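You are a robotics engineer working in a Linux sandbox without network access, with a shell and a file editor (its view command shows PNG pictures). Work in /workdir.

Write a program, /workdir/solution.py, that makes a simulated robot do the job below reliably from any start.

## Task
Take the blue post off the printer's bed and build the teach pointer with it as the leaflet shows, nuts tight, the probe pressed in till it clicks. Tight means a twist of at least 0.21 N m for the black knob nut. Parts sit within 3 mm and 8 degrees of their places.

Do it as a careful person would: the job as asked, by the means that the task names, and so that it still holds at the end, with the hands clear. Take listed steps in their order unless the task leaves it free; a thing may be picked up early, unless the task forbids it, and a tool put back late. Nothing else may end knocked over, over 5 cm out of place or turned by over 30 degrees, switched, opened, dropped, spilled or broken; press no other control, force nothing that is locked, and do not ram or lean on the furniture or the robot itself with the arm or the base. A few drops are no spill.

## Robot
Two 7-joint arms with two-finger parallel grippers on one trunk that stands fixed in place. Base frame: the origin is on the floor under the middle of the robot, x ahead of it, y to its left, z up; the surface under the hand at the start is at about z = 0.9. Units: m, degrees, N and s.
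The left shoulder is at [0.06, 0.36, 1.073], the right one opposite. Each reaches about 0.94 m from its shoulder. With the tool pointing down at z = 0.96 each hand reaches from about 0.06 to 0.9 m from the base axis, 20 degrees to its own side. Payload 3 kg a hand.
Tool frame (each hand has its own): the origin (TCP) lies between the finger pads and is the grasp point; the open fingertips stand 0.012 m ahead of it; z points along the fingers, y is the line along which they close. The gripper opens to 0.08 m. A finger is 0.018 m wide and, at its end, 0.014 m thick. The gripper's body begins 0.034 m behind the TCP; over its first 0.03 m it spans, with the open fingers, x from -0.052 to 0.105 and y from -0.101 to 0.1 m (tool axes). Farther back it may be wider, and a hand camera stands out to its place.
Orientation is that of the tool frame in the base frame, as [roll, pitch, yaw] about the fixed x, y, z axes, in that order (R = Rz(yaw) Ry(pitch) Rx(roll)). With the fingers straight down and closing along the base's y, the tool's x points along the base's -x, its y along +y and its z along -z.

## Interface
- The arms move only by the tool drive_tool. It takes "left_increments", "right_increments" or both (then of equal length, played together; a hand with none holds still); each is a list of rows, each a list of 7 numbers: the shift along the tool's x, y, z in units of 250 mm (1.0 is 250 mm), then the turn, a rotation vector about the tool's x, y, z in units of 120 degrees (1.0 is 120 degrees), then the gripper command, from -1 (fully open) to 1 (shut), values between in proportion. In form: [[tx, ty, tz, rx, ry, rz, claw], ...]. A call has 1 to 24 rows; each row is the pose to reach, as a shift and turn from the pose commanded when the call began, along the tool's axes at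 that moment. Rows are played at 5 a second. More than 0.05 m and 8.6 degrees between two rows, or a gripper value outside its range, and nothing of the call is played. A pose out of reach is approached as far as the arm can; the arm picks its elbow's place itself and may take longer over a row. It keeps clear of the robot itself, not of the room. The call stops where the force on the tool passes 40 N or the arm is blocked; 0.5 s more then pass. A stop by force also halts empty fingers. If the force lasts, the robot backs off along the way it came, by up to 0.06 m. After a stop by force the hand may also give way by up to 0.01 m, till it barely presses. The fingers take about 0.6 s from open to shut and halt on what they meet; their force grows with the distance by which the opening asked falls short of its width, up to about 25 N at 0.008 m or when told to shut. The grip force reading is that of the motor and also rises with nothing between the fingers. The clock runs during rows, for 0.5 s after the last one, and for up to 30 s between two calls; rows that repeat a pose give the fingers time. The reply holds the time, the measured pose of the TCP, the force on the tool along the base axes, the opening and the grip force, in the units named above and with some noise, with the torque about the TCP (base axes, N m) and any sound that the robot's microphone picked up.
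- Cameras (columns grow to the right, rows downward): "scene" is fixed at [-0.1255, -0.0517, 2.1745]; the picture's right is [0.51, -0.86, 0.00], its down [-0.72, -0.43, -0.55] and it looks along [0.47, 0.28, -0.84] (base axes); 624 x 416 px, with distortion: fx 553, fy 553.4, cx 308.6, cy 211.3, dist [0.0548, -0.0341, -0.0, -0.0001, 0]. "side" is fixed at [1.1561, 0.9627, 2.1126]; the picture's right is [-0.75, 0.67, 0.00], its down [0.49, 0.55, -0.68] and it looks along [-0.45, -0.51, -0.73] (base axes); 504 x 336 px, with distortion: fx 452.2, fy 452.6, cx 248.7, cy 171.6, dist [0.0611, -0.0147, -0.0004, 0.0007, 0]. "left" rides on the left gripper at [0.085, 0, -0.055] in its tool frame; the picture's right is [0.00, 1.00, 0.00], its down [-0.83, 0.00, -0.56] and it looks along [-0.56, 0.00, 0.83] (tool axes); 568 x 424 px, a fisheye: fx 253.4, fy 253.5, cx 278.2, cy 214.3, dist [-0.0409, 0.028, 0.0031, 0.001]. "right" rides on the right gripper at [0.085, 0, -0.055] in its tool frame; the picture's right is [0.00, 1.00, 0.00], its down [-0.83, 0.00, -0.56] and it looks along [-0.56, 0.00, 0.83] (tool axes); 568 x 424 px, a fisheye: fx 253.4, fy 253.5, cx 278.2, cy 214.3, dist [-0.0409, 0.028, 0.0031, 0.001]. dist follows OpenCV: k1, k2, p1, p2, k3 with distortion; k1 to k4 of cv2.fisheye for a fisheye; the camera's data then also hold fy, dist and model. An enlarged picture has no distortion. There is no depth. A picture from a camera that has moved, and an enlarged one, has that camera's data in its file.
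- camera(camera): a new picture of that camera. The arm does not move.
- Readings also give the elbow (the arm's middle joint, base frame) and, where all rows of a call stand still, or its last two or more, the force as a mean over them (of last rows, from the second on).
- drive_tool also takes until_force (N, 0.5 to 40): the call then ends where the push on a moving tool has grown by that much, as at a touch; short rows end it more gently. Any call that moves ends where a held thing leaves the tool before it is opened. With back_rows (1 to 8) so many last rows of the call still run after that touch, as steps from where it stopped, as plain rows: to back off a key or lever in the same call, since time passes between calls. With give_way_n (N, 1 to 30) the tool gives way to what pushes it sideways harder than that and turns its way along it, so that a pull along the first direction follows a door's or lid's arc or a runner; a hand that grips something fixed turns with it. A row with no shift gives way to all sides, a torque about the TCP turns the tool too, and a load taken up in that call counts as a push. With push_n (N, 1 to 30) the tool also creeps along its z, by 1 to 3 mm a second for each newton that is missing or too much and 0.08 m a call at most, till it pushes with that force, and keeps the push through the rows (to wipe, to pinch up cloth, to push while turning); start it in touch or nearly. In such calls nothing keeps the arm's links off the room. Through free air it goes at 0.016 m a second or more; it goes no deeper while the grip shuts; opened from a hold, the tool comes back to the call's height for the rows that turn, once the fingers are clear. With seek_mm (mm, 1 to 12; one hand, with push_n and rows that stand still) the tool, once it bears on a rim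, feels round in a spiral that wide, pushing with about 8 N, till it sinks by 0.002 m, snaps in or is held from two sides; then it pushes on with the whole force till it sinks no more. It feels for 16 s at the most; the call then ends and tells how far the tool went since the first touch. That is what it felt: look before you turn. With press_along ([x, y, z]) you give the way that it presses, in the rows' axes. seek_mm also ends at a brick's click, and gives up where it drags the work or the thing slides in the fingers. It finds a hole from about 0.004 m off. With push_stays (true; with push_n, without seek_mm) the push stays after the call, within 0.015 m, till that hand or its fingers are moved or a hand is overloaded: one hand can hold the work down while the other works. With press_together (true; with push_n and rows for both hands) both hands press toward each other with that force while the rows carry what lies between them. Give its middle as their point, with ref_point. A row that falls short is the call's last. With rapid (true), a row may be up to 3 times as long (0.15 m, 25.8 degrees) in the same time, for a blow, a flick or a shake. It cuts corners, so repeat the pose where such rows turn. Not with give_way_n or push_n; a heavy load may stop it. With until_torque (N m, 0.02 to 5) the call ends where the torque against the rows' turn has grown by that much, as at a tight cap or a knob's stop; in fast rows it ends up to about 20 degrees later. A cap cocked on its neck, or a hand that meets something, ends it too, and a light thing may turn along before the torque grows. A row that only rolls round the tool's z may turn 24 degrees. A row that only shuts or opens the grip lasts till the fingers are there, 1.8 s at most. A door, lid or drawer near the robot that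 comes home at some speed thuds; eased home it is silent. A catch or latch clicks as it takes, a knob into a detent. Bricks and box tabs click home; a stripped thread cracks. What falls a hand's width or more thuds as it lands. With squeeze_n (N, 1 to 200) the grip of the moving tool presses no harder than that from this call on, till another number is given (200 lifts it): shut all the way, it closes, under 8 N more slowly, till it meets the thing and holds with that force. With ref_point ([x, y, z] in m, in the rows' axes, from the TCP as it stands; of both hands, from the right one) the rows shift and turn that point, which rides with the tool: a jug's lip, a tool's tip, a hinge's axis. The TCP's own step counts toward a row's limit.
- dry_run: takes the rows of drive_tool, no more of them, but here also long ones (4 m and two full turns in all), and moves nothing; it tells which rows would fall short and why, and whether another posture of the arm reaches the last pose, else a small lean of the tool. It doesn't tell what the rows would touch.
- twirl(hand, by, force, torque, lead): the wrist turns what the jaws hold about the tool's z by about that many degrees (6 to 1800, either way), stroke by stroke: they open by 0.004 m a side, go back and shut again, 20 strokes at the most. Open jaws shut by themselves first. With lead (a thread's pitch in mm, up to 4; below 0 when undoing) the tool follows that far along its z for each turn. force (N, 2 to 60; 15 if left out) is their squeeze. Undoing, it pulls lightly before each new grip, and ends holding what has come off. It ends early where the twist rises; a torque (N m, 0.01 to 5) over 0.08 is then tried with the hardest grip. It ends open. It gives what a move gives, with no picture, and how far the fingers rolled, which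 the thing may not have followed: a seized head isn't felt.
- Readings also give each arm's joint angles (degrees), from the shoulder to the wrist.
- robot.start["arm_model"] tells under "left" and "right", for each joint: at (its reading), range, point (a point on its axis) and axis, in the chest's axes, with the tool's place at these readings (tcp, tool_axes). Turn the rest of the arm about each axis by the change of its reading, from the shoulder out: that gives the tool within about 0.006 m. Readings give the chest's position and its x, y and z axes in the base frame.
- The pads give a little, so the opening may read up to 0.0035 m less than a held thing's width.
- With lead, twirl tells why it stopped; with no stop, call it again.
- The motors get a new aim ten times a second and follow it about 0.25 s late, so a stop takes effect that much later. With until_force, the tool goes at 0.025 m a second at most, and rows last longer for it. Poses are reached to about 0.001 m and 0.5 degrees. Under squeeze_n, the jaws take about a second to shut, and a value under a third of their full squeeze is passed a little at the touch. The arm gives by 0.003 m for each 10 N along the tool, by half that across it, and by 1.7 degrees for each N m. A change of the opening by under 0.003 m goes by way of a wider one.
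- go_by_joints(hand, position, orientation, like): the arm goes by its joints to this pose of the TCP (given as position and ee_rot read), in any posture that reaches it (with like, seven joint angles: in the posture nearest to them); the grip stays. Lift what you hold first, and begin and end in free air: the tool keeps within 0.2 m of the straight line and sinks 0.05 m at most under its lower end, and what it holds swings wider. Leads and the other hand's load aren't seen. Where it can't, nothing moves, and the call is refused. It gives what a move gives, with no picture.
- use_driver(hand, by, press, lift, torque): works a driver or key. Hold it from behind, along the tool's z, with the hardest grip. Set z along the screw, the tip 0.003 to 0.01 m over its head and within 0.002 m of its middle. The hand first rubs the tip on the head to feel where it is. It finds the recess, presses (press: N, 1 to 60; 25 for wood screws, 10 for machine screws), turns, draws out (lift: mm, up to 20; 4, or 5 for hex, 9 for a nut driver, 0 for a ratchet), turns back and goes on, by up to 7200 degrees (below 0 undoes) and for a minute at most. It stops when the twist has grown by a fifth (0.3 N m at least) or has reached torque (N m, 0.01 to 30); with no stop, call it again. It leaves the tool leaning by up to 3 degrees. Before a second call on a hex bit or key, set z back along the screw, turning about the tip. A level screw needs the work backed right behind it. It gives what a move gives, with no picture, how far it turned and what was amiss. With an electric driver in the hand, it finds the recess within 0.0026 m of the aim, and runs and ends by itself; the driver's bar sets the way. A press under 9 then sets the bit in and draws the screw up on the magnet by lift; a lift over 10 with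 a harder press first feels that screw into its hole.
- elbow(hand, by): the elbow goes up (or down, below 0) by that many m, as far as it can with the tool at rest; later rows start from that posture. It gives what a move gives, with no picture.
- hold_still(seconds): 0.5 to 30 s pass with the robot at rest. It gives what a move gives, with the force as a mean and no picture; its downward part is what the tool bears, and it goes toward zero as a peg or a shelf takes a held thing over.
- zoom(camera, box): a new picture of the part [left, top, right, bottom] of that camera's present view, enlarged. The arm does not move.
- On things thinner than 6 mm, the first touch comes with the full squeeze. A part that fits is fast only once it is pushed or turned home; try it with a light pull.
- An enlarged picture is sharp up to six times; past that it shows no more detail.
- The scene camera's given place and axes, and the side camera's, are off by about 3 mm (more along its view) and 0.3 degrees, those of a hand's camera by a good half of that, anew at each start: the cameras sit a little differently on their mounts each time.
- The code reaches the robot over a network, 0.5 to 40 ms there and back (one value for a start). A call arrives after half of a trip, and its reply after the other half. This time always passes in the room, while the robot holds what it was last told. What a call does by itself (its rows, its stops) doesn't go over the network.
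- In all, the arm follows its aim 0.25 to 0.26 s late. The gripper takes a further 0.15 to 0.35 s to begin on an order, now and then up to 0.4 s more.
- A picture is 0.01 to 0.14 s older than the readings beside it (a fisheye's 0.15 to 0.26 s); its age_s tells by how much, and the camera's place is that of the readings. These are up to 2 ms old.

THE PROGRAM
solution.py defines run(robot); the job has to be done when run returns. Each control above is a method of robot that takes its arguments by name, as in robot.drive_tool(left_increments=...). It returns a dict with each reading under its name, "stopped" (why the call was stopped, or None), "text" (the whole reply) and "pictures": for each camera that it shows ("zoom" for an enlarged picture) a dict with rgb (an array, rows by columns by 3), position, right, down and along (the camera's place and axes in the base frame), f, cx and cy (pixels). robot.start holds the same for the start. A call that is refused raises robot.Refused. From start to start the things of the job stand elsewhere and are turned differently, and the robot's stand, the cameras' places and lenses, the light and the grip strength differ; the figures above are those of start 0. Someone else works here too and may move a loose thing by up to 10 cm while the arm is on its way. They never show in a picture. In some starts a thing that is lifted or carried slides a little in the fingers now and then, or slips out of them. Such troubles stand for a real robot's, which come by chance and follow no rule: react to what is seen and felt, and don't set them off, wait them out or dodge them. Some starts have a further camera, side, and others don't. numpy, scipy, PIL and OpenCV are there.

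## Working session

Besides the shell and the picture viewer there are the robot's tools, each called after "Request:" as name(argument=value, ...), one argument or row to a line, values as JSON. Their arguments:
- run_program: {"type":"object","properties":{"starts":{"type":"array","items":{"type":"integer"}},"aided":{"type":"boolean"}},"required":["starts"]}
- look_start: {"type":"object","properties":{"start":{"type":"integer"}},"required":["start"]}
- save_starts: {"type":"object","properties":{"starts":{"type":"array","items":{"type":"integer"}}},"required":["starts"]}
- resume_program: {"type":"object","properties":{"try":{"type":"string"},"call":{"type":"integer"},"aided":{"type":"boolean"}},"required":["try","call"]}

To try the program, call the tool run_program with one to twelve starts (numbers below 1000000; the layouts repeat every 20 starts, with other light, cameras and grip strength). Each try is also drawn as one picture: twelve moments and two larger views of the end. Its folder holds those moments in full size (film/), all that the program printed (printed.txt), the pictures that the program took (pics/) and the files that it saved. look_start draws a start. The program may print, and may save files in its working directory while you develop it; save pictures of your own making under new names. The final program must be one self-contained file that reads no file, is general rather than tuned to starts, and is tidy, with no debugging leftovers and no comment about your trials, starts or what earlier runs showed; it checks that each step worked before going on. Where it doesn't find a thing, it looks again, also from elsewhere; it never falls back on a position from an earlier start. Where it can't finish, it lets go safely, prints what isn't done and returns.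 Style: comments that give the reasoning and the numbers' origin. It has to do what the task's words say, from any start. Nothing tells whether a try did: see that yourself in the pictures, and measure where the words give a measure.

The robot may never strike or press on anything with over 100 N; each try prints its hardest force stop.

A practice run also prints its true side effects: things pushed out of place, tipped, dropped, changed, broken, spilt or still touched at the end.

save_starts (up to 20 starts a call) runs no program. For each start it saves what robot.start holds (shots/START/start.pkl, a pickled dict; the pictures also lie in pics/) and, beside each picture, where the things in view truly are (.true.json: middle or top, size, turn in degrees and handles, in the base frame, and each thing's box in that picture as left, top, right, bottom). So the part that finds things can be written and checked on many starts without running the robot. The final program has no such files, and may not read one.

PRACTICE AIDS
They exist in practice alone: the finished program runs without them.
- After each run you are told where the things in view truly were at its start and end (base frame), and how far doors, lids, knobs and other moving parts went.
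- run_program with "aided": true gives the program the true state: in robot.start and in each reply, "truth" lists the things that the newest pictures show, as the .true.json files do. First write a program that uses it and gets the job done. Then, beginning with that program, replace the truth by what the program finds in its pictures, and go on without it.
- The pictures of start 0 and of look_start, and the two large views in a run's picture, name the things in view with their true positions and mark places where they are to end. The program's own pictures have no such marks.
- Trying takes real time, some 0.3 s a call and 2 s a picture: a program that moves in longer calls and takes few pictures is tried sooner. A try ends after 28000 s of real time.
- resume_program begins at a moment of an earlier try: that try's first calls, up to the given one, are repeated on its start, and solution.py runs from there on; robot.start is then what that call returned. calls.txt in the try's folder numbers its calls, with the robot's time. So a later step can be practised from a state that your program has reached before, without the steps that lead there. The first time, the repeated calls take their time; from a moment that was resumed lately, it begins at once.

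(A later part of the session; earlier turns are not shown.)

```bash
cd /workdir; cat src/70_find.py
```

```text
# ---------------------------------------------------------------- finding things

FLAT = spread(8, 8, 0, 0, 0, 5)                 # for what stands flat on a known floor
ON_FLOOR = spread(5, 5, 1, 3, 3, 20)            # for a part at rest, seen from one side
ANYHOW = spread(5, 5, 5, 12, 12, 20)            # for a part seen from two sides
IN_HAND = spread(2, 1, 2, 2, 8, 2)              # along the tool's axes: it can slide and turn between the pads
GOOD, FAIR = 0.55, 0.35                         # shares of a thing's edges that match the pictures


def likeness(part, view, point):
    """How much each pixel looks like the part. A grey one has to stand out from the floor as well."""
    return np.float32(part.coloured(view.hsv) * (view.stands_out(point) if isinstance(part.colour, tuple) else 1))


def colour_match(part, pose, views, others):
    """1 where all that the part would cover in the pictures has its colour, and a band round that is unlike it."""
    sums = np.zeros((2, 2))
    for view in views:
        free = ~view.covered(others, 2 * MM)
        inner, near, far = (view.covered([(part.solid, pose)], margin * MM) & free for margin in (0, 2, 7))
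        sums += [(part.coloured(view.hsv)[inner].sum(), inner.sum()),
                 (likeness(part, view, pose.p)[far & ~near].sum(), (far & ~near).sum())]
    inside, around = sums[:, 0] / np.maximum(sums[:, 1], 30)
    return min(inside / 0.7, 1) * min(1.25 - around, 1)


def every_way_up(part, middle):
    """Poses round a middle, some 20 degrees apart."""
    turns = [turn('z', yaw) @ turn('y', tilt) @ turn('z', spin)
             for tilt in range(0, 91 if part.solid is YOKE else 181, 18)
             for yaw in np.linspace(0, 360, int(19 * np.sin(np.radians(tilt))) + 1, endpoint=False)
             for spin in (range(0, 180, 18) if part.solid is YOKE else [0])]
    return [Pose(middle - R @ part.solid.skin.mean(0), R) for R in turns]


class Finder:
    def __init__(self, crew):
        self.crew, self.bench = crew, crew.bench
        self.decoys = []            # (solid, place) of what looked like a part from afar and was none

    def look_at(self, points, earlier=(), distance=0.22, elevations=(55, 70, 40, 85, 25), apart=45, off_middle=12, arms=None):
        """An enlarged picture of the points, from where little is in the way, and apart (degrees) from the earlier views."""
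        middle = bounds(points).mean(0)
        radius = min(np.linalg.norm(points - middle, axis=1).max(), 45 * MM)

        def options(space):
            for (rank, elevation), yaw in itertools.product(enumerate(elevations), range(0, 360, 30)):
                tool = space.arm.viewpoint(middle, distance, yaw, elevation, off_middle)
                sight = unit(tool(space.arm.mount.p) - middle)
                if all(angle_between(sight, view.eye - middle) >= apart for view in earlier):
                    clear = space.tree.query(middle + np.outer(np.linspace(radius + 15 * MM, distance, 20), sight))[0].min()
                    yield 0.25 * rank + 5 * max(1 - clear / radius, 0), [(tool, space.arm.opening)]

        way = self.crew.easiest(options, ROOM_TO_LOOK, arms)
        if not way:
            raise Trouble(f'no camera gets a view of {np.round(middle, 2)}')
        self.crew.travel(way)
        way.arm.settle()
        return way.arm.zoom(points)

    # ------------------------------------------------------------ the fixtures and the cameras

    def find_bench(self):
        """From over the table's near edge one picture shows the tray, the stand, the leaflet and the printer."""
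        bench, (left, right) = self.bench, self.crew.arms
        for arm in (right, left):
            arm.move(tool_pose((0.36, arm.aim.p[1], TABLE + 0.43)), pace=30 * MM)
        right.move(self.crew.waiting_place(right), pace=40 * MM)
        for x, y in [(0.36, 0.05), (0.4, -0.1), (0.4, 0.2), (0.3, 0.0)]:
            left.move(tool_pose((x, y, TABLE + 0.38)), pace=30 * MM)
            left.settle()
            views = [left.look()]
            self.centre_on_fingers(views[0])

            def near(solid, place, reach, step):
                return best_fit(views, solid, [place.spun(yaw) for yaw in range(-20, 21, 4)], reach, step, FLAT, tries=3)

            shares = np.zeros(4)
            shares[0], bench.tray = near(TRAY, upright((0.45, 0, TABLE)), 0.2, 8 * MM)
            shares[1], bench.stand = near(STAND, bench.tray.raised(TRAY_FLOOR * MM), 0.04, 3 * MM)
            shares[2], bench.leaflet = near(LEAFLET, bench.tray * Pose((0, 0.32, 0)), 0.06, 4 * MM)
            shares[3], bench.bed = near(BED, bench.tray * Pose((0.36, 0, 0)), 0.06, 4 * MM)
            log('bench', shares, bench.tray, bench.stand, bench.leaflet, bench.bed)
            if shares.min() > 0.2 and shares[1] > GOOD:
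                self.crew.working = Way(0, left, [(left.aim, left.opening)], left.joints)
                return
        raise Trouble('the tray, the stand, the leaflet or the printer was not found')

    def centre_on_fingers(self, view):
        """Correct the camera's place on the hand by where it sees its own open fingers."""
        share, pose = best_fit([view], SEAMS, [view.tool], 6 * MM, 1.5 * MM, spread(5, 5, 5), axes=view.tool.R)
        if share > GOOD:
            view.arm.mount = pose.inv() * view.tool * view.arm.mount

    def calibrate(self, arm):
        """Correct the camera's aim, too: seen from two sides, the stand has to come out at the same place."""
        bench, views = self.bench, []
        for _ in range(2):
            views.append(self.look_at(bench.stand(STAND.corners), views, 0.24, (55, 65, 45), apart=55, arms=[arm]))
        fingers = arm.look()
        for _ in range(3):
            self.centre_on_fingers(fingers)
            share, bench.stand = fit(views, STAND, bench.stand, FLAT, 4 * MM, mount_unsure=spread(0, 0, 0, 0.3, 0.3, 0.3))
        log('calibrated', arm.side, share, bench.stand, arm.mount)
        if share < FAIR:
            raise Trouble('the stand does not look as it should')

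    def find_post_on_bed(self, post):
        bench, views = self.bench, []
        for distance in (0.36, 0.28, 0.3, 0.26):
            volume = bench.bed(lattice([-85, 85], [-85, 85], [BED_TOP, BED_TOP + 140]) * MM)
            views.append(self.look_at(volume, views[-1:], distance, (35, 25, 45), apart=20))
            on_bed, bench.bed = best_fit(views, BED, [bench.bed.spun(yaw) for yaw in (-6, -3, 0, 3, 6)], 0.03, 3 * MM, FLAT)
            starts = [bench.bed * Pose(spot * MM) for spot in at_height(lattice([-48, 0, 48], [-48, 0, 48]), BED_TOP)]
            share, pose = self.match(post, views, starts, 27 * MM, spread(5, 5, 0.5))
            log('bed', on_bed, bench.bed, share, pose)
            if share > FAIR and len(views) > 1:
                post.pose, post.doubtful = self.spin(post, views, pose)[1], False
                return
        raise Trouble('the blue post was not found on the bed')

    # ------------------------------------------------------------ matching a part

    def match(self, part, views, starts, reach, unsure, step=3 * MM, tries=2, axes=np.eye(3)):
        """The best fit of the part from the starts: (share, pose), the share cut down where the colour is wrong."""
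        others = self.bench.things(part)
        share, pose = best_fit(views, part.solid, starts, reach, step, unsure, others, axes, tries)
        return share * colour_match(part, pose, views, others), pose

    def spin(self, part, views, pose):
        """Find how a part that is nearly round is turned about its axis."""
        starts = [pose.spun(spin) for spin in range(0, part.period, 6)]
        return self.match(part, views, starts, 1.5 * MM, spread(1, 1, 0.5, 0.5, 0.5, 5), 1.5 * MM, 4, pose.R)

    def settled(self, part, pose):
        """A part that is all but flat on the floor is flat on it."""
        middle = pose(part.solid.middle)
        for tilt, up in ((0, UP), (180, -UP)):
            R = swing(pose.axis, up) @ pose.R
            flat = Pose(np.r_[middle[:2], self.bench.floor(middle)] - np.r_[(R @ part.solid.middle)[:2], (part.solid.skin @ R[2]).min()], R)
            if abs(pose.tilt - tilt) < 4.5 and abs(flat(part.solid.middle)[2] - middle[2]) < 1.8 * MM:
                return flat
        return pose

    # ------------------------------------------------------------ from afar

    def survey(self, earlier=()):
        """Pictures from high up that together cover the tray and the table round it; from other sides than earlier ones."""
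        views = []
        for y in (0.18, -0.04, -0.27):
            area = self.bench.tray(lattice([-0.17, 0.19], [y - 0.19, y + 0.19], [0]))
            views.append(self.look_at(area, earlier[len(views):][:1], 0.36, (73, 85, 60), apart=25, off_middle=5))
        return views

    def spots(self, part, views):
        """Places on the floor, likeliest first, where the pictures show something like the part that is not yet known."""
        step, bench = 5 * MM, self.bench
        xs, ys = np.arange(-0.16, 0.26, step), np.arange(-0.47, 0.36, step)
        cells = bench.tray(at_height(lattice(xs, ys), 14 * MM))
        sums = np.zeros((len(cells), 2))
        for view in views:
            free = np.float32(~view.covered(bench.things(part), 3 * MM))
            shown = view.shows(cells) & bench.in_the_open(cells, view.eye)
            sums[shown] += sample(np.dstack([free * likeness(part, view, bench.tray.p), free]), view.project(cells[shown]))
        heat = (sums[:, 0] / np.maximum(sums[:, 1], 0.7)).reshape(len(xs), -1)
        heat = cv2.GaussianBlur(heat, (0, 0), 0.4 * part.solid.radius / step).ravel() * self.nearness(part, cells)
        spots = []
        while len(spots) < 6 and heat.max() > 0.04:
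            spots.append(cells[heat.argmax()])
            heat[np.linalg.norm(cells - spots[-1], axis=1) < part.solid.radius + 12 * MM] = 0
        return [np.r_[spot[:2], bench.floor(spot)] for spot in spots]

    def nearness(self, part, points):
        """How likely places are for a part: less so away from the tray, and not at all where a decoy is."""
        outside = np.maximum(np.abs(self.bench.tray.inv()(points)[..., :2]) - np.array(TRAY_INSIDE) * MM, 0)
        likely = np.exp(-(outside ** 2).sum(-1) / 0.2 ** 2)
        for solid, place in self.decoys:
            likely = likely * ((solid is not part.solid) | (np.linalg.norm((points - place)[..., :2], axis=-1) > 20 * MM))
        return likely

    def hints(self, part):
        """Where the part is kept on the tray, and where it would be had it fallen toward its seat."""
        homes = {YOKE: [(*np.mean(YOKE_RESTS, 0), TRAY_RIM)], PROBE: [(*PROBE_CUP, TRAY_FLOOR)]}.get(part.solid, [])
        due = all(self.bench.seat_of(other) for other in self.bench.parts[:self.bench.parts.index(part)])
        return ([self.bench.tray * Pose(np.array(home) * MM) for home in homes]
                + [seat.raised(up) for seat in self.bench.seats(part) for up in (0, 8 * MM) if due])

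    def candidates(self, part, views):
        """What may be the part in the survey's pictures: (score, pose), best first."""
        found = [self.match(part, views, [hint], 6 * MM, ON_FLOOR, 2 * MM) for hint in self.hints(part)]
        spots = self.spots(part, views)
        for tilts, spot in itertools.product([part.rests[:1], part.rests[1:]], spots):
            if max([score for score, _ in found], default=0) > GOOD:
                break
            seeing = [view for view in views if view.shows(spot[None]).all()]
            headings = range(0, 180, 10) if part.solid is YOKE else [0]
            starts = [part.resting(spot, yaw, tilt) for tilt in tilts for yaw in (range(0, 360, 20) if tilt % 180 else headings)]
            if starts and seeing:
                share, pose = self.match(part, seeing, starts, 0.6 * part.solid.radius + 12 * MM, ON_FLOOR, tries=3)
                if 15 < part.period != 180:
                    share, pose = self.spin(part, seeing, pose)
                found.append((share * self.nearness(part, pose(part.solid.middle)) * (1 if pose.tilt < 20 else 0.85), pose))
        return sorted([item for item in found if item[0] > 0.15], key=lambda item: -item[0])

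    def take_stock(self, views, *without):
        """Bring the places of the loose parts up to date; those with a colour of their own first."""
        loose = [part for part in self.bench.parts if part not in without and not self.bench.seat_of(part)]
        for part in sorted(loose, key=lambda part: (isinstance(part.colour, tuple), -part.solid.radius)):
            if not part.pose or self.match(part, views, [part.pose], 0, spread(1, 1, 1))[0] < FAIR:
                part.pose = None
                score, pose = (self.candidates(part, views) or [(0, None)])[0]
                part.pose = pose and self.settled(part, pose)
                part.doubtful = score < FAIR or pose.tilt > 4.5
                log('stock', part.name, score, part.pose)

    # ------------------------------------------------------------ from close by

    def measure(self, part, guess, trusted):
        """Look from two sides at where the part seems to be. Gives whether it is there, and if so keeps its pose."""
        part.pose, views = guess, []
        for _ in range(2):
            views.append(self.look_at(guess(part.solid.corners * 1.0) , views, 0.17 + part.solid.radius))
        part.pose = None
        step = max(part.solid.radius / 12, 2 * MM)
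        share, pose = self.match(part, views, [guess], 4 * step, ANYHOW, step)
        if share < GOOD or not trusted:
            other = self.match(part, views, every_way_up(part, self.middle_of_colour(part, views, guess)), 3 * step, ANYHOW, step, 8)
            share, pose = max((share, pose), other, key=lambda found: found[0])
            if 15 < part.period != 180:
                share, pose = self.spin(part, views, pose)
        log('measured', part.name, share, pose)
        if share > FAIR:
            part.pose, part.doubtful = self.settled(part, pose), False
        return share > FAIR

    def middle_of_colour(self, part, views, guess):
        """The middle of the space near the guess in which all the views show something like the part."""
        middle, radius = guess(part.solid.middle), part.solid.radius
        cells = middle + lattice(*[np.linspace(-1.5, 1.5, 25) * radius] * 3)
        weight = np.exp(-((cells - middle) ** 2).sum(1) / (1.5 * radius) ** 2) * (cells[:, 2] > TABLE)
        for view in views:
            weight *= sample(likeness(part, view, middle)[..., None], view.project(cells))[:, 0] ** 2 + 1e-4
        return weight @ cells / weight.sum()

    def locate(self, part):
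        """Find the part: where it is thought to be, else anywhere on the bench."""
        if part.pose and self.measure(part, part.pose, True):
            return
        views = []
        for _ in range(2):
            views = self.survey(views)
            self.take_stock(views, part)
            for _, pose in self.candidates(part, views)[:3]:
                place = pose(part.solid.middle)
                if self.nearness(part, place) and self.measure(part, pose, False):
                    return
                self.decoys.append((part.solid, place))
        self.decoys.clear()
        raise Trouble(f'the {part.name} was not found')

    def check_from_hover(self, part, arm):
        """Measure the part once more, with the hand just short of it."""
        arm.settle()
        flat = min(part.pose.tilt, 180 - part.pose.tilt) < 0.01
        share, pose = self.match(part, [arm.zoom(part.pose(part.solid.corners))], [part.pose], 8 * MM, FLAT if flat else ON_FLOOR, 2 * MM)
        log('hover', part.name, share, pose, (pose.p - part.pose.p) / MM)
        if share < FAIR:
            part.doubtful = True
            raise Trouble(f'the {part.name} is not where it was')
        part.pose = pose

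    def check_in_hand(self, arm, also=np.zeros((0, 3))):
        """Measure how the load sits in the fingers. Gives the picture, which shows the points also, too."""
        arm.settle()
        part, tool = arm.load, arm.pose
        view = arm.zoom(np.vstack([tool(arm.held(part.solid.corners)), also]), 4 * MM)
        share, pose = self.match(part, [view], [tool * arm.held], 3 * MM, IN_HAND, 1.5 * MM, axes=tool.R)
        if share < GOOD:
            starts = [tool * Pose(R=turn('y', angle)) * arm.held for angle in range(-48, 49, 6)]
            other = self.match(part, [view], starts, 16 * MM, IN_HAND, 2 * MM, 5, tool.R)
            share, pose = max((share, pose), other, key=lambda found: found[0])
        log('in hand', part.name, share, pose, arm.held.step_to(tool.inv() * pose) * [1e3, 1e3, 1e3, 57, 57, 57])
        if share < FAIR:
            raise Trouble(f'the {part.name} is not to be made out in the fingers')
        arm.held = tool.inv() * pose
        return view
```

```bash
cd /workdir; cat src/80_job.py dev/dbg.py dev/off.py dev/plan_test.py
```

```text
# ---------------------------------------------------------------- the job

TOUCH = 4.0                         # N: well over the force reading's noise of 0.5
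PITCH = 1 * MM                      # of the M6 studs
TIGHT = 0.21                        # N m, from the task


def moved_with(change, stops):
    return [(change * tool, opening) for tool, opening in stops]


class Builder:
    def __init__(self, robot):
        self.crew = Crew(robot)
        self.bench = self.crew.bench
        self.finder, self.planner = Finder(self.crew), Planner(self.bench, self.crew.arms)
        self.done = []

    def require_room(self, arm, part, stops):
        if np.isinf(Space(self.bench, arm, part).crowding(stops, ROOM_TO_GRIP / 3)):
            raise Trouble(f'there is no room for the hand at the {part.name}')

    def close_in(self, arm, tool):
        """From the hover pose to the grip pose, with open fingers. A touch at the very end is the floor's."""
        arm.move(tool.backed(APPROACH))
        if arm.feel(tool.backed(8 * MM), 1.5 * TOUCH) or arm.feel(tool, TOUCH, 2 * MM):
            if np.linalg.norm(arm.pose.p - tool.p) > 3 * MM:
                arm.move(tool.backed(APPROACH))
                raise Trouble('the fingers met something on the way in')
            arm.move(arm.pose.backed(MM))

    def let_go(self, arm):
        """Open the fingers and draw them back."""
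        if arm.load:
            arm.load.pose, arm.load = arm.pose * arm.held, None
        arm.aim, aim = arm.aim, arm.pose
        arm.set_opening(min(arm.width + FINGER_PLAY, WIDEST))
        arm.feel(aim.backed(APPROACH), 3 * TOUCH, 5 * MM)

    # ------------------------------------------------------------ taking and putting down

    def pick(self, part, way):
        arm, before = way.arm, part.pose
        self.crew.travel(way)
        self.finder.check_from_hover(part, arm)
        stops = moved_with(part.pose * before.inv(), way.stops)
        self.require_room(arm, part, stops)
        (tool, arm.width), (lifted, _) = stops[2:]
        part.doubtful = True
        self.close_in(arm, tool)
        arm.set_opening(0)
        # The pads give, so the opening reads up to 3.5 mm less than the part's width.
        if not -6 * MM < arm.opening - arm.width < 3 * MM:
            log('width', arm.opening, arm.width)
            self.let_go(arm)
            raise Trouble(f'the fingers did not close on the {part.name}')
        arm.load, arm.held, part.pose = part, arm.pose.inv() * part.pose, None
        if arm.feel(lifted, 3.5 * TOUCH):
            self.let_go(arm)
            raise Trouble(f'the {part.name} is caught')

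    def line_up(self, arm, way, held, place_of, also=np.zeros((0, 3))):
        """Look at the load and bring it over its place, till a look calls for no more than a small move.

        The way was planned for the load held like that. place_of(view, planned) gives its exact place.
        Gives the way's stops as they now are.
        """
        planned = way.stops[1][0] * held
        for _ in range(4):
            view = self.finder.check_in_hand(arm, also)
            place = place_of(view, planned)
            stops = [(tool * held * arm.held.inv(), opening) for tool, opening in moved_with(place * planned.inv(), way.stops)]
            self.require_room(arm, arm.load, stops)
            change = arm.aim.step_to(stops[0][0])
            arm.feel(stops[0][0], 2 * TOUCH)
            if np.linalg.norm(change[:3]) < 4 * MM and np.linalg.norm(change[3:]) < np.radians(4):
                return stops
        raise Trouble(f'the {arm.load.name} keeps moving in the fingers')

    def set_down(self, arm, way):
        part = arm.load
        tool = self.line_up(arm, way, arm.held, lambda view, planned: planned)[1][0]
        touched = arm.feel(tool.raised(-4 * MM), TOUCH, 2 * MM)
        part.doubtful = not touched or abs(arm.pose.p[2] - tool.p[2]) > 3 * MM
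        log('set down', touched, (arm.pose.p - tool.p) / MM)
        self.let_go(arm)
        part.pose = self.finder.settled(part, part.pose)

    def put(self, arm, goals):
        """Put the load at the first of the goals that it can be brought to as it is held."""
        part = arm.load
        space = Space(self.bench, arm)
        for goal in goals:
            way = self.planner.place_way(space, part, goal, arm.held, arm.width, (0,) if goal.is_seat else part.spins)
            if way:
                log('put', part.name, goal.is_seat, way)
                self.crew.travel(way)
                return self.insert(arm, way) if goal.is_seat else self.set_down(arm, way)
        raise Trouble(f'there is no place for the {part.name} as it is held')

    def free_hands(self):
        """Put down whatever is held: on a free spot if that works, else straight down from where it is."""
        for arm in self.crew.arms:
            for _ in range(3):
                if arm.load:
                    self.attempt(self.put, arm, self.planner.rest_goals(arm.load, 180))
            if arm.load:
                self.attempt(arm.feel, arm.aim.raised(TABLE - arm.aim.p[2]), TOUCH, 3 * MM)
                self.let_go(arm)

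    def move_on(self, part, goals):
        """Take the part and bring it to the first of the goals that some grip allows. Gives whether one did."""
        goals = iter(goals)
        for goal in goals:
            way = self.planner.choose_pick(part, goal)
            if way:
                log('pick', part.name, goal.is_seat, way)
                self.pick(part, way)
                self.finder.check_in_hand(way.arm)
                self.put(way.arm, itertools.chain([goal], goals))
                return True
        return False

    # ------------------------------------------------------------ putting parts together

    def exact_seat(self, part, view, planned):
        """The seat as the picture shows it: over the part that guides it there, and turned like that where it matters."""
        bench, others = self.bench, [(part.solid, view.tool * view.arm.held)]
        if part.base:
            share, base = fit([view], part.base.solid, part.base.pose, spread(0.7, 0.7, 0, 0, 0, 1), 2 * MM, bench.things(part.base) + others)
            base = base if share > FAIR else part.base.pose
        else:
            share, base = fit([view], STAND, bench.stand, spread(2, 2, 0, 0, 0, 1), 3 * MM, bench.things()[3:] + others)
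            base = bench.stand = base if share > FAIR else bench.stand
        seat = min(bench.seats(part), key=lambda seat: np.linalg.norm(seat.p - planned.p))
        mouth = base([0, 0, part.base.solid.box[1, 2]]) if part.base else seat.p
        twist = wrap(base.yaw - planned.yaw, part.period) if part.period > 15 else 0
        log('seat', share, base)
        return upright([*mouth[:2], planned.p[2]], planned.yaw + twist)

    def insert(self, arm, way):
        part, held = arm.load, arm.held
        planned = way.stops[1][0] * held
        around = planned.p + lattice([-1, 1], [-1, 1], [-1, 0]) * 25 * MM + part.entry * UP * (part.solid is not YOKE)
        for _ in range(5):
            stops = self.line_up(arm, way, held, functools.partial(self.exact_seat, part), around)
            if part.solid is YOKE:
                # The post passes with room to spare; the fine part begins just over the studs.
                low = way._replace(stops=[(way.stops[1][0].raised((STUD_TOP - PILLAR_TOP) * MM + HOVER), arm.width), *way.stops[1:]])
                if not arm.feel(stops[1][0].raised(low.stops[0][0].p[2] - way.stops[1][0].p[2]), TOUCH):
                    stops = self.line_up(arm, low, held, functools.partial(self.exact_seat, part), around)
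            (hover, _), (tool, _) = stops[:2]
            if {NUT: self.start_nut, PROBE: self.press_probe}.get(part.solid, self.slide_on)(arm, stops):
                part.doubtful = True
                self.let_go(arm)
                return
            arm.feel(arm.aim.raised(tool.p[2] + way.stops[0][0].p[2] - way.stops[1][0].p[2] - arm.aim.p[2]), 4 * TOUCH)
        raise Trouble(f'the {part.name} does not go on')

    def slide_on(self, arm, stops):
        """Straight down. Gives whether the part got all the way."""
        tool = stops[1][0]
        arm.feel(tool.raised(0 if arm.load.solid is COLLAR else -3 * MM), TOUCH, 2 * MM)
        log('slide', arm.load.name, (arm.pose.p - tool.p) / MM, arm.force)
        return arm.pose.p[2] - tool.p[2] < 2.5 * MM

    def press_probe(self, arm, stops):
        """Into the cap's bore, then through its catch. Gives whether that clicked."""
        tool = stops[1][0]
        arm.feel(tool, TOUCH, 1.5 * MM)
        log('probe', (arm.pose.p - tool.p) / MM, arm.force)
        if arm.pose.p[2] - tool.p[2] > arm.load.entry - 2.5 * MM:
            return False
        # The catch gives at about 12 N, and the probe slides in the fingers at about 20 N.
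        for _ in range(3):
            arm.feel(tool.raised(-6 * MM), 17 - abs(arm.force[2]) if abs(arm.force[2]) < 14 else 3, 0.8 * MM)
            log('press', (arm.pose.p - tool.p) / MM, arm.force, arm.reply['text'][-60:])
            if 'snap' in arm.reply['text'] or 'click' in arm.reply['text']:
                arm.feel(arm.pose, 5 * TOUCH)
                return True
        return False

    # ------------------------------------------------------------ the nuts

    def screw(self, arm, centre, degrees, **options):
        """Turn clockwise about the stud, going down with its thread. Gives whether the twist stopped that."""
        poses = [turned_about(centre, -a, arm.aim).raised(-PITCH * a / 360) for a in spaced(0, degrees, 8)[1:]]
        return bool(arm.play(poses, **options))

    def start_nut(self, arm, stops):
        """Set the nut on the stud's tip and turn it on to the thread."""
        tool, entry = stops[1][0], arm.load.entry
        touched = arm.feel(tool.raised(entry - 5 * MM), TOUCH, 1.2 * MM)
        log('nut on', touched, (arm.pose.p - tool.p) / MM, arm.force)
        if not touched or arm.pose.p[2] - tool.p[2] > entry + 3 * MM:
            return False
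        self.screw(arm, (tool * arm.held).p, angle_between(tool.R[:, 1], stops[2][0].R[:, 1]), until_torque=0.15)
        log('nut turned', (arm.pose.p - tool.p) / MM, arm.force, arm.reply['stopped'])
        return True

    def tighten(self, nut):
        """Stroke by stroke, since the post keeps the hand from turning round; with a new look every few strokes."""
        seat = self.bench.seat_of(nut)
        way = self.planner.stroke_way(nut, seat)
        if not way:
            raise Trouble('there is no room to turn the nut')
        log('stroke', way)
        arm, stroke = way.arm, angle_between(way.stops[1][0].R[:, 1], way.stops[2][0].R[:, 1])
        arm.width = way.stops[0][1] - FINGER_PLAY
        firm = 0
        for _ in range(int(600 / stroke)):
            self.crew.travel(way)
            arm.settle()
            share, pose = self.finder.match(nut, [arm.zoom(nut.pose(NUT.corners))], [upright(nut.pose.p)], 4 * MM, spread(1.5, 1.5, 1.5), 1.5 * MM)
            log('nut', share, pose, (pose.p - seat.p) / MM)
            if share < FAIR or not -2.5 * MM < pose.p[2] - seat.p[2] < nut.entry + 2.5 * MM:
                nut.doubtful = True
                raise Trouble('the nut is not on its stud')
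            nut.pose = pose
            tool = way.stops[1][0].shifted(pose.p - seat.p)
            self.close_in(arm, tool)
            for k in range(7):
                if k:
                    arm.set_opening(arm.width + FINGER_PLAY)
                    arm.play(line(arm.aim, tool, 20 * MM, 18) + [tool], rapid=True)
                arm.set_opening(0)
                stopped = self.screw(arm, pose.p, stroke, **({} if firm else {'until_torque': 0.14}))
                log('stroke', k, stopped, arm.reading('torque'), arm.force, arm.opening, arm.reading('grasp_force'))
                firm += bool(stopped or firm)
                tool = tool.raised(0 if firm else -PITCH * stroke / 360)
                if firm > 4:
                    break
            nut.pose = nut.pose.raised(tool.p[2] - way.stops[1][0].p[2] + seat.p[2] - pose.p[2])
            self.let_go(arm)
            if firm > 4:
                return
        raise Trouble('the nut does not get tight')

    # ------------------------------------------------------------ the steps

    def attempt(self, step, *arguments):
        """Run a step. Gives whether it went without trouble; if not, the next try will go about it another way."""
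        try:
            step(*arguments)
            return True
        except Trouble as trouble:
            print('Trouble:', trouble)
            if self.crew.working:
                self.crew.working.arm.mishaps.append(self.crew.working.stops[0][0])
            return False

    def persist(self, step, *arguments, tries=8):
        for _ in range(tries):
            if self.attempt(step, *arguments):
                return
            self.free_hands()
        raise Trouble('giving up')

    def take_off_bed(self, post):
        if not post.pose or post.doubtful:
            if self.attempt(self.finder.find_post_on_bed, post) is False:
                self.finder.locate(post)
        if self.bench.bed.inv()(post.pose.p)[0] > -0.12 and not self.move_on(post, self.planner.rest_goals(post, post.pose.tilt)):
            raise Trouble('the blue post cannot be gripped on the bed')

    def make_room(self, part):
        """Move the nearest loose part that can be moved, as it may be what keeps the hand from this one."""
        loose = [other for other in self.bench.parts if other is not part and other.pose and not self.bench.seat_of(other)]
        for other in sorted(loose, key=lambda other: np.linalg.norm(other.pose.p - part.pose.p)):
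            if np.linalg.norm(other.pose.p - part.pose.p) < 0.15 and self.move_on(other, self.planner.rest_goals(other, other.pose.tilt)):
                return
        part.doubtful = True
        raise Trouble(f'the {part.name} cannot be gripped where it is')

    def build_in(self, part):
        for _ in range(6):
            if not part.pose or part.doubtful:
                self.finder.locate(part)
            if self.bench.seat_of(part):
                return self.tighten(part) if part.solid is NUT else None
            goals = itertools.chain([self.planner.seat_goal(part)], self.planner.rest_goals(part, part.pose.tilt))
            if not self.move_on(part, goals):
                self.make_room(part)
        raise Trouble(f'the {part.name} does not get to its place')

    def build(self):
        bench, finder = self.bench, self.finder
        post = bench.parts[1]
        finder.find_bench()
        for arm in self.crew.arms:
            self.persist(finder.calibrate, arm, tries=3)
        views = finder.survey()
        share, bench.tray = fit(views, TRAY, bench.tray, FLAT, 6 * MM)
        log('tray', share, bench.tray)
        finder.take_stock(views, post)
        self.persist(self.take_off_bed, post)
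        for part in bench.parts:
            self.persist(self.build_in, part)
            self.done.append(part)


def run(robot):
    builder = Builder(robot)
    builder.attempt(builder.build)
    builder.free_hands()
    builder.attempt(builder.crew.park)
    undone = [part.name for part in builder.bench.parts if part not in builder.done]
    print('Not built in: ' + ', '.join(undone) if undone else 'The teach pointer is built.')


# ---- development aids
import pickle, time
np.set_printoptions(precision=2, suppress=True, linewidth=220)
DBG = dict(n=0, robot=None, clock=0, calls=0, b=None, t0=time.time(), truth=[])
LOG = open('log.txt', 'w')
_print = print
def fmt(x):
    b = DBG['b']
    if isinstance(x, Pose):
        o = b.stand.p if b and b.stand and x is not b.stand and np.linalg.norm(x.p) > .3 else 0
        return '(%.1f %.1f %.1f y%.1f t%.1f)' % (*((x.p - o) * 1000), x.yaw, x.tilt)
    if isinstance(x, Way):
        t = x.stops[:2][-1][0]
        return '%s c%.1f (%.0f %.0f %.0f) yaw%.0f lean%.0f q%s' % (x.arm.side[0], x.cost, *((t.p - b.stand.p) * 1000), wrap(heading(t.R[:, 1]) - 90), -np.degrees(np.arctan2(t.R[2, 0], -t.R[2, 2])), np.degrees(x.posture).round().astype(int).tolist())
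    if isinstance(x, (float, np.floating)): return '%.3f' % x
    return str(x).replace('\n', '|')
def log(*a):
    LOG.write('[%d c%d v%d t%.0f] ' % (time.time() - DBG['t0'], DBG['calls'], DBG['n'], DBG['clock']) + ' '.join(map(fmt, a)) + '\n'); LOG.flush()
def print(*a):
    log('PRINT', *a); _print(*a)
_vinit = View.__init__
def vinit(self, picture, arm):
    _vinit(self, picture, arm); DBG['n'] += 1; b = DBG['b']
    P = lambda p: p and (p.p, p.R)
    pickle.dump(dict(picture=picture, tool=P(self.tool), opening=self.opening, mount=P(arm.mount), side=arm.side, poses=[], truth=DBG['truth'],
                     bench=[P(x) for x in (b.tray, b.stand, b.leaflet, b.bed)], parts=[P(p.pose) for p in b.parts], held=P(arm.held) if arm.load else None,
                     load=b.parts.index(arm.load) if arm.load else None), open('v%03d.pkl' % DBG['n'], 'wb'))
View.__init__ = vinit
class Spy:
    def __init__(s, robot): s.robot, s.start, s.Refused = robot, robot.start, robot.Refused
    def __getattr__(s, n):
        f = getattr(s.robot, n)
        def g(**k):
            r = f(**k); DBG['calls'] += 1; DBG['clock'] = r.get('clock', DBG['clock']); DBG['truth'] = r.get('truth', [])
            extra = [x for x in r['text'].split('\n') if 'heard' in x]
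            if extra or (r['stopped'] and 'as was asked' not in r['stopped'] and 'amount asked' not in r['stopped']): log('  !', n, r['stopped'], extra)
            return r
        return g
_binit = Bench.__init__
def binit(self, arms): _binit(self, arms); DBG['b'] = self
Bench.__init__ = binit
_run = run
def run(robot):
    try: _run(Spy(robot))
    except Exception:
        import traceback; log(traceback.format_exc()); _print(traceback.format_exc()[-600:])
    log('END')
import sys,pickle,glob,json,time
sys.path.insert(0,'/workdir/dev')
from PIL import Image
for f in sorted(glob.glob('/workdir/src/*.py')): exec(compile(open(f).read(),f,'exec'))
np.set_printoptions(precision=2,suppress=True,linewidth=200)
class FakeRobot:
    def __init__(s,n): s.start=pickle.load(open(f'/workdir/shots/{n}/start.pkl','rb'))
def truths(n):
    T={}
    for f in glob.glob(f'/workdir/shots/{n}/pics/*.true.json'):
        for t in json.load(open(f))['things']:
            l=T.setdefault(t['name'],[])
            if not any(np.allclose(t['centre'],u['centre']) for u in l): l.append(t)
    return T
from PIL import ImageDraw
class FA: pass
def loadv(f):
    d=pickle.load(open(f,'rb')); a=FA(); a.pose=Pose(*d['tool']); a.opening=d['opening']; a.mount=Pose(*d['mount']); a.side=d['side']
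    v=View(d['picture'],a); v.poses=[Pose(*p) for p in d['poses']]; return v
def grid(v,O,U,V,ur,vr,px=1000,step=.02,gamma=1,proj=None):
    us=np.arange(ur[0],ur[1],1/px); vs=np.arange(vr[1],vr[0],-1/px)
    P=np.array(O)+us[None,:,None]*np.array(U)+vs[:,None,None]*np.array(V)
    uv=(proj or v.project)(P).astype(np.float32)
    im=cv2.remap(v.rgb if hasattr(v,'rgb') else v,uv[...,0],uv[...,1],cv2.INTER_CUBIC); im=(255*(im/255.)**gamma).astype(np.uint8)
    I=Image.fromarray(im); d=ImageDraw.Draw(I)
    for u in np.arange(np.ceil(ur[0]/step)*step,ur[1],step):
        c=(u-ur[0])*px; d.text((c+2,2),f'{u*1000:.0f}',fill=(255,255,0))
        for r in range(0,len(vs),4): d.point((c,r),fill=(255,0,255))
    for w in np.arange(np.ceil(vr[0]/step)*step,vr[1],step):
        c=(vr[1]-w)*px; d.text((2,c+2),f'{w*1000:.0f}',fill=(255,255,0))
        for r in range(0,len(us),4): d.point((r,c),fill=(255,0,255))
    return np.array(I)
def save(ims,f='/tmp/m.png',cols=None):
    cols=cols or len(ims); h=max(i.shape[0] for i in ims); w=max(i.shape[1] for i in ims); rows=-(-len(ims)//cols)
    M=np.zeros((h*rows,w*cols,3),np.uint8)
    for k,i in enumerate(ims): M[k//cols*h:k//cols*h+i.shape[0],k%cols*w:k%cols*w+i.shape[1]]=i
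    Image.fromarray(M).save(f)
def boxes(v,bs,O=Pose(),gamma=.5,scale=1):
    im=(255*(v.rgb/255.)**gamma).astype(np.uint8); im=cv2.resize(im,None,fx=scale,fy=scale,interpolation=cv2.INTER_CUBIC)
    cols=[(255,0,255),(0,255,255),(0,255,0),(255,255,0),(255,0,0),(0,90,255)]
    for k,(lo,hi) in enumerate(bs):
        b=np.array([lo,hi])*MM
        for ax in range(3):
            for i in (0,1):
                for j in (0,1):
                    P=np.zeros((60,3)); P[:,ax]=np.linspace(b[0,ax],b[1,ax],60); P[:,(ax+1)%3]=b[i,(ax+1)%3]; P[:,(ax+2)%3]=b[j,(ax+2)%3]
                    ok=(v.tool*v.arm.mount).inv()(O(P))[:,2]>.02
                    for u in (v.project(O(P))[ok]+.5)*scale-.5:
                        if np.abs(u).max()<5000: cv2.circle(im,(int(u[0]*16),int(u[1]*16)),10,cols[k%6],-1,cv2.LINE_AA,4)
    return im
exec(open('dev/off.py').read())
NAMES={'pin adapter':'pin adapter','blue post':'blue printed part','yoke':'clamp yoke','knob nut':'black knob nut','collar':'grip collar','cap':'nose cap','probe':'steel probe','guard':'tip guard'}
def world(n):
    r=FakeRobot(n); arms=[Arm(r,'left'),Arm(r,'right')]; B=Bench(arms); T=truths(n)
    st=np.array(T['clamp yoke'][0]['centre'][:2])-[.035,.16]
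    B.stand=upright([*st,.904]); B.tray=upright([st[0]-.01,st[1],.9]); B.leaflet=upright([st[0]-.005,st[1]+.29,.9])
    key=np.array(T['print key'][0]['centre'][:2]) if 'print key' in T else st+[.254,-.243]
    B.bed=upright([key[0]+.096,key[1]+.243,.9])
    used={}
    for p in B.parts:
        l=T.get(NAMES[p.name],[]); k=used.get(p.name,0); used[p.name]=k+1
        if k<len(l):
            t=l[k]; p.pose=p.resting(np.array([*t['centre'][:2],t['foot_top_z'][0]]),t['yaw']+90,t['tilt'])
    return r,arms,B,st
def desc(way,st):
    t=way.stops[1][0]; return f"{way.arm.side[0]} c{way.cost:.1f} ({(t.p[0]-st[0])*1000:.0f},{(t.p[1]-st[1])*1000:.0f},{(t.p[2]-.904)*1000:.0f}) yaw{wrap(heading(t.R[:,1])-90):.0f} lean{np.degrees(np.arctan2(t.R[2,0],-t.R[2,2]))*-1:.0f}"
def step(P,part,goals,st,verbose=True):
    t=time.time()
    for k,goal in enumerate(goals):
        pick=P.choose_pick(part,goal)
        if pick:
            held=pick.stops[1][0].inv()*part.pose
            place=P.place_way(Space(P.bench,pick.arm,part),part,goal,held,pick.stops[2][1],(0,) if goal.is_seat else part.spins)
            if not place: print('   NOPLACE',part.name,desc(pick,st)); return None
            if verbose: print(f'   {part.name:12s} g{k} {desc(pick,st)} -> {desc(place,st)} {time.time()-t:.1f}s')
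            part.pose=place.stops[1][0]*held
            return goal
    print('   FAIL',part.name,f'{time.time()-t:.1f}s')
if __name__=='__main__':
  for n in map(int,sys.argv[1:]):
    r,arms,B,st=world(n); P=Planner(B,arms); print(n,st)
    step(P,B.parts[1],P.rest_goals(B.parts[1],0),st)
    for part in B.parts:
        for i in range(4):
            if not part.pose: print('   no truth',part.name); break
            g=step(P,part,itertools.chain([P.seat_goal(part)],P.rest_goals(part,part.pose.tilt)),st)
            if not g or g.is_seat: break
        if part.pose:
          seat=min(B.seats(part),key=lambda s:np.linalg.norm(s.p-part.pose.p)); part.pose=seat
          if part.solid is NUT:
            t=time.time(); w=P.stroke_way(part,seat); print('     stroke',w and desc(w,st),w and round(np.degrees(np.linalg.norm(w.stops[1][0].step_to(w.stops[2][0])[3:]))),f'{time.time()-t:.1f}s')
```

```bash
cd /workdir; cat runs/029_start10/log.txt | cut -c1-220 | head -50; ls runs/029_start10; cat runs/029_start1/calls.txt | cut -c1-200 | sed -n '30,80p'
```

```text
[15 c6 v1 t10] bench [0.53 0.78 0.81 0.51] (-15.3 0.6 -4.0 y-0.7 t0.0) (398.2 29.1 904.0 y-0.1 t0.0) (-8.6 311.6 -4.0 y1.4 t0.0) (369.6 -18.1 -4.0 y-1.2 t0.0)
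[31 c13 v4 t21] calibrated left 0.721 (400.2 29.6 904.0 y-0.3 t0.0) (88.6 2.5 -54.8 y90.4 t34.5)
[49 c21 v7 t33] calibrated right 0.704 (400.1 29.9 904.0 y-0.4 t0.0) (86.0 1.2 -54.7 y90.2 t34.4)
[65 c30 v10 t46] tray 0.411 (-15.3 -1.0 -4.0 y-0.4 t0.0)
[65 c30 v10 t46] stock yoke 0.554 (34.9 157.8 10.9 y-1.9 t1.7)
[84 c30 v10 t46] stock pin adapter 0.464 (-48.2 189.9 0.0 y16.0 t0.0)
[91 c30 v10 t46] stock cap 0.491 (-53.9 109.6 0.0 y-0.0 t0.0)
[91 c30 v10 t46] stock guard 0.555 (-136.6 -159.1 -4.0 y0.0 t0.0)
[97 c30 v10 t46] stock collar 0.277 (-100.9 103.6 24.7 y179.3 t96.6)
[101 c30 v10 t46] stock probe 0.365 (27.4 -206.3 0.0 y-0.4 t0.0)
[106 c30 v10 t46] stock knob nut 0.416 (105.9 -159.8 -4.0 y-0.0 t0.0)
[110 c30 v10 t46] stock knob nut 0.392 (-9.0 -173.2 0.0 y-0.0 t0.0)
[138 c33 v11 t80] bed 0.795 (369.4 -17.5 -4.0 y0.3 t0.0) 0.594 (321.1 17.6 84.8 y0.3 t0.0)
[138 c33 v11 t80] PRINT Trouble: no camera gets a view of [0.77 0.01 1.06]
[158 c42 v14 t90] stock collar 0.404 (4.0 -320.8 -4.0 y-0.0 t0.0)
[163 c42 v14 t90] stock probe 0.347 (29.2 -207.7 0.0 y-0.4 t0.0)
[189 c51 v17 t114] stock probe 0.347 (25.7 -200.0 0.0 y-0.5 t0.0)
[190 c51 v17 t114] PRINT Trouble: the blue post was not found
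[200 c54 v18 t124] bed 0.670 (368.8 -17.8 -4.0 y0.3 t0.0) 0.561 (320.9 17.4 84.9 y0.3 t0.0)
[204 c57 v19 t128] bed 0.578 (369.3 -17.2 -4.0 y0.3 t0.0) 0.601 (321.5 18.4 84.5 y0.3 t0.0)
[208 c57 v19 t128] pick blue post False l c2.8 (320 18 201) yaw-3 lean45 q[27, 9, 0, 110, -44, 24, 59]
[222 c64 v20 t145] hover blue post 0.806 (320.2 18.9 84.3 y13.0 t1.4) [-1.37  0.29 -0.07]
[233 c71 v21 t154] in hand blue post 0.678 (321.1 18.1 97.8 y12.7 t0.8) [ 0.82 -0.52 -0.63 -0.25 -0.55 -0.3 ]
[233 c71 v21 t154] put blue post False l c1.8 (-73 -217 117) yaw-180 lean44 q[52, 28, 0, 85, 34, 96, -133]
[254 c76 v22 t166] in hand blue post 0.822 (-72.1 -217.4 25.7 y-165.7 t0.3) [-1.18  0.43  0.97  0.14  0.31 -0.79]
[260 c78 v22 t170] set down True [-0.46 -0.05  0.8 ]
[267 c80 v22 t174] pick pin adapter True r c0.9 (-48 190 17) yaw136 lean-0 q[63, 23, 0, 102, 0, 54, -73]
[268 c80 v22 t174] PRINT Trouble: the left arm has no clear way to [0.3  0.56 1.33]
[271 c80 v22 t174] pick pin adapter True r c0.9 (-48 190 17) yaw136 lean-0 q[63, 23, 0, 102, 0, 54, -73]
[271 c80 v22 t174] PRINT Trouble: the left arm has no clear way to [0.3  0.56 1.33]
[274 c80 v22 t174] pick pin adapter True r c0.9 (-48 190 17) yaw136 lean-0 q[63, 23, 0, 102, 0, 54, -73]
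[274 c80 v22 t174] PRINT Trouble: the left arm has no clear way to [0.3  0.56 1.33]
[277 c80 v22 t174] pick pin adapter True r c0.9 (-48 190 17) yaw136 lean-0 q[63, 23, 0, 102, 0, 54, -73]
[277 c80 v22 t174] PRINT Trouble: the left arm has no clear way to [0.3  0.56 1.33]
[281 c80 v22 t174] pick pin adapter True r c0.9 (-48 190 17) yaw136 lean-0 q[63, 23, 0, 102, 0, 54, -73]
[281 c80 v22 t174] PRINT Trouble: the left arm has no clear way to [0.3  0.56 1.33]
[284 c80 v22 t174] pick pin adapter True r c0.9 (-48 190 17) yaw136 lean-0 q[63, 23, 0, 102, 0, 54, -73]
[284 c80 v22 t174] PRINT Trouble: the left arm has no clear way to [0.3  0.56 1.33]
[288 c80 v22 t174] pick pin adapter True r c0.9 (-48 190 17) yaw136 lean-0 q[63, 23, 0, 102, 0, 54, -73]
[288 c80 v22 t174] PRINT Trouble: the left arm has no clear way to [0.3  0.56 1.33]
[291 c80 v22 t174] pick pin adapter True r c0.9 (-48 190 17) yaw136 lean-0 q[63, 23, 0, 102, 0, 54, -73]
[291 c80 v22 t174] PRINT Trouble: the left arm has no clear way to [0.3  0.56 1.33]
[291 c80 v22 t174] PRINT Trouble: giving up
[291 c80 v22 t174] PRINT Trouble: the left arm has no clear way to [0.3  0.56 1.33]
[291 c80 v22 t174] PRINT Not built in: pin adapter, blue post, yoke, knob nut, knob nut, collar, cap, probe, guard
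[291 c80 v22 t174] END
calls.txt
film
film.png
log.txt
pics
printed.txt
solution.py
v001.pkl
v002.pkl
v003.pkl
v004.pkl
v005.pkl
v006.pkl
v007.pkl
v008.pkl
v009.pkl
v010.pkl
v011.pkl
v012.pkl
v013.pkl
v014.pkl
v015.pkl
v016.pkl
v017.pkl
v018.pkl
v019.pkl
v020.pkl
v021.pkl
v022.pkl
30 49.4 s go_by_joints
31 50.4 s hold_still
32 50.4 s zoom
33 79.7 s go_by_joints
34 80.7 s hold_still
35 80.8 s zoom
36 83.3 s go_by_joints
37 84.3 s hold_still
38 84.4 s zoom
39 87.2 s go_by_joints
40 88.2 s hold_still
41 88.2 s zoom
42 91.5 s go_by_joints
43 92.5 s hold_still
44 92.5 s zoom
45 111.7 s go_by_joints
46 112.7 s hold_still
47 112.7 s zoom
48 119.1 s go_by_joints
49 120.1 s hold_still
50 120.1 s zoom
51 125.4 s go_by_joints
52 126.4 s hold_still
53 126.4 s zoom
54 158.2 s go_by_joints
55 159.2 s hold_still
56 159.3 s zoom
57 162.2 s go_by_joints
58 163.2 s hold_still
59 163.2 s zoom
60 169.8 s drive_tool
61 172.8 s go_by_joints
62 174.6 s drive_tool
63 178.8 s go_by_joints
64 184.2 s drive_tool
65 184.9 s drive_tool
66 186.2 s drive_tool
67 187.2 s hold_still
68 187.2 s zoom
69 188.3 s drive_tool
70 190.8 s drive_tool
71 192.2 s drive_tool
72 193.5 s drive_tool
73 194.8 s drive_tool
74 195.8 s hold_still
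75 195.8 s zoom
76 197.8 s drive_tool
77 199.1 s drive_tool
78 201.4 s drive_tool
79 203.2 s drive_tool
80 205.1 s go_by_joints
```

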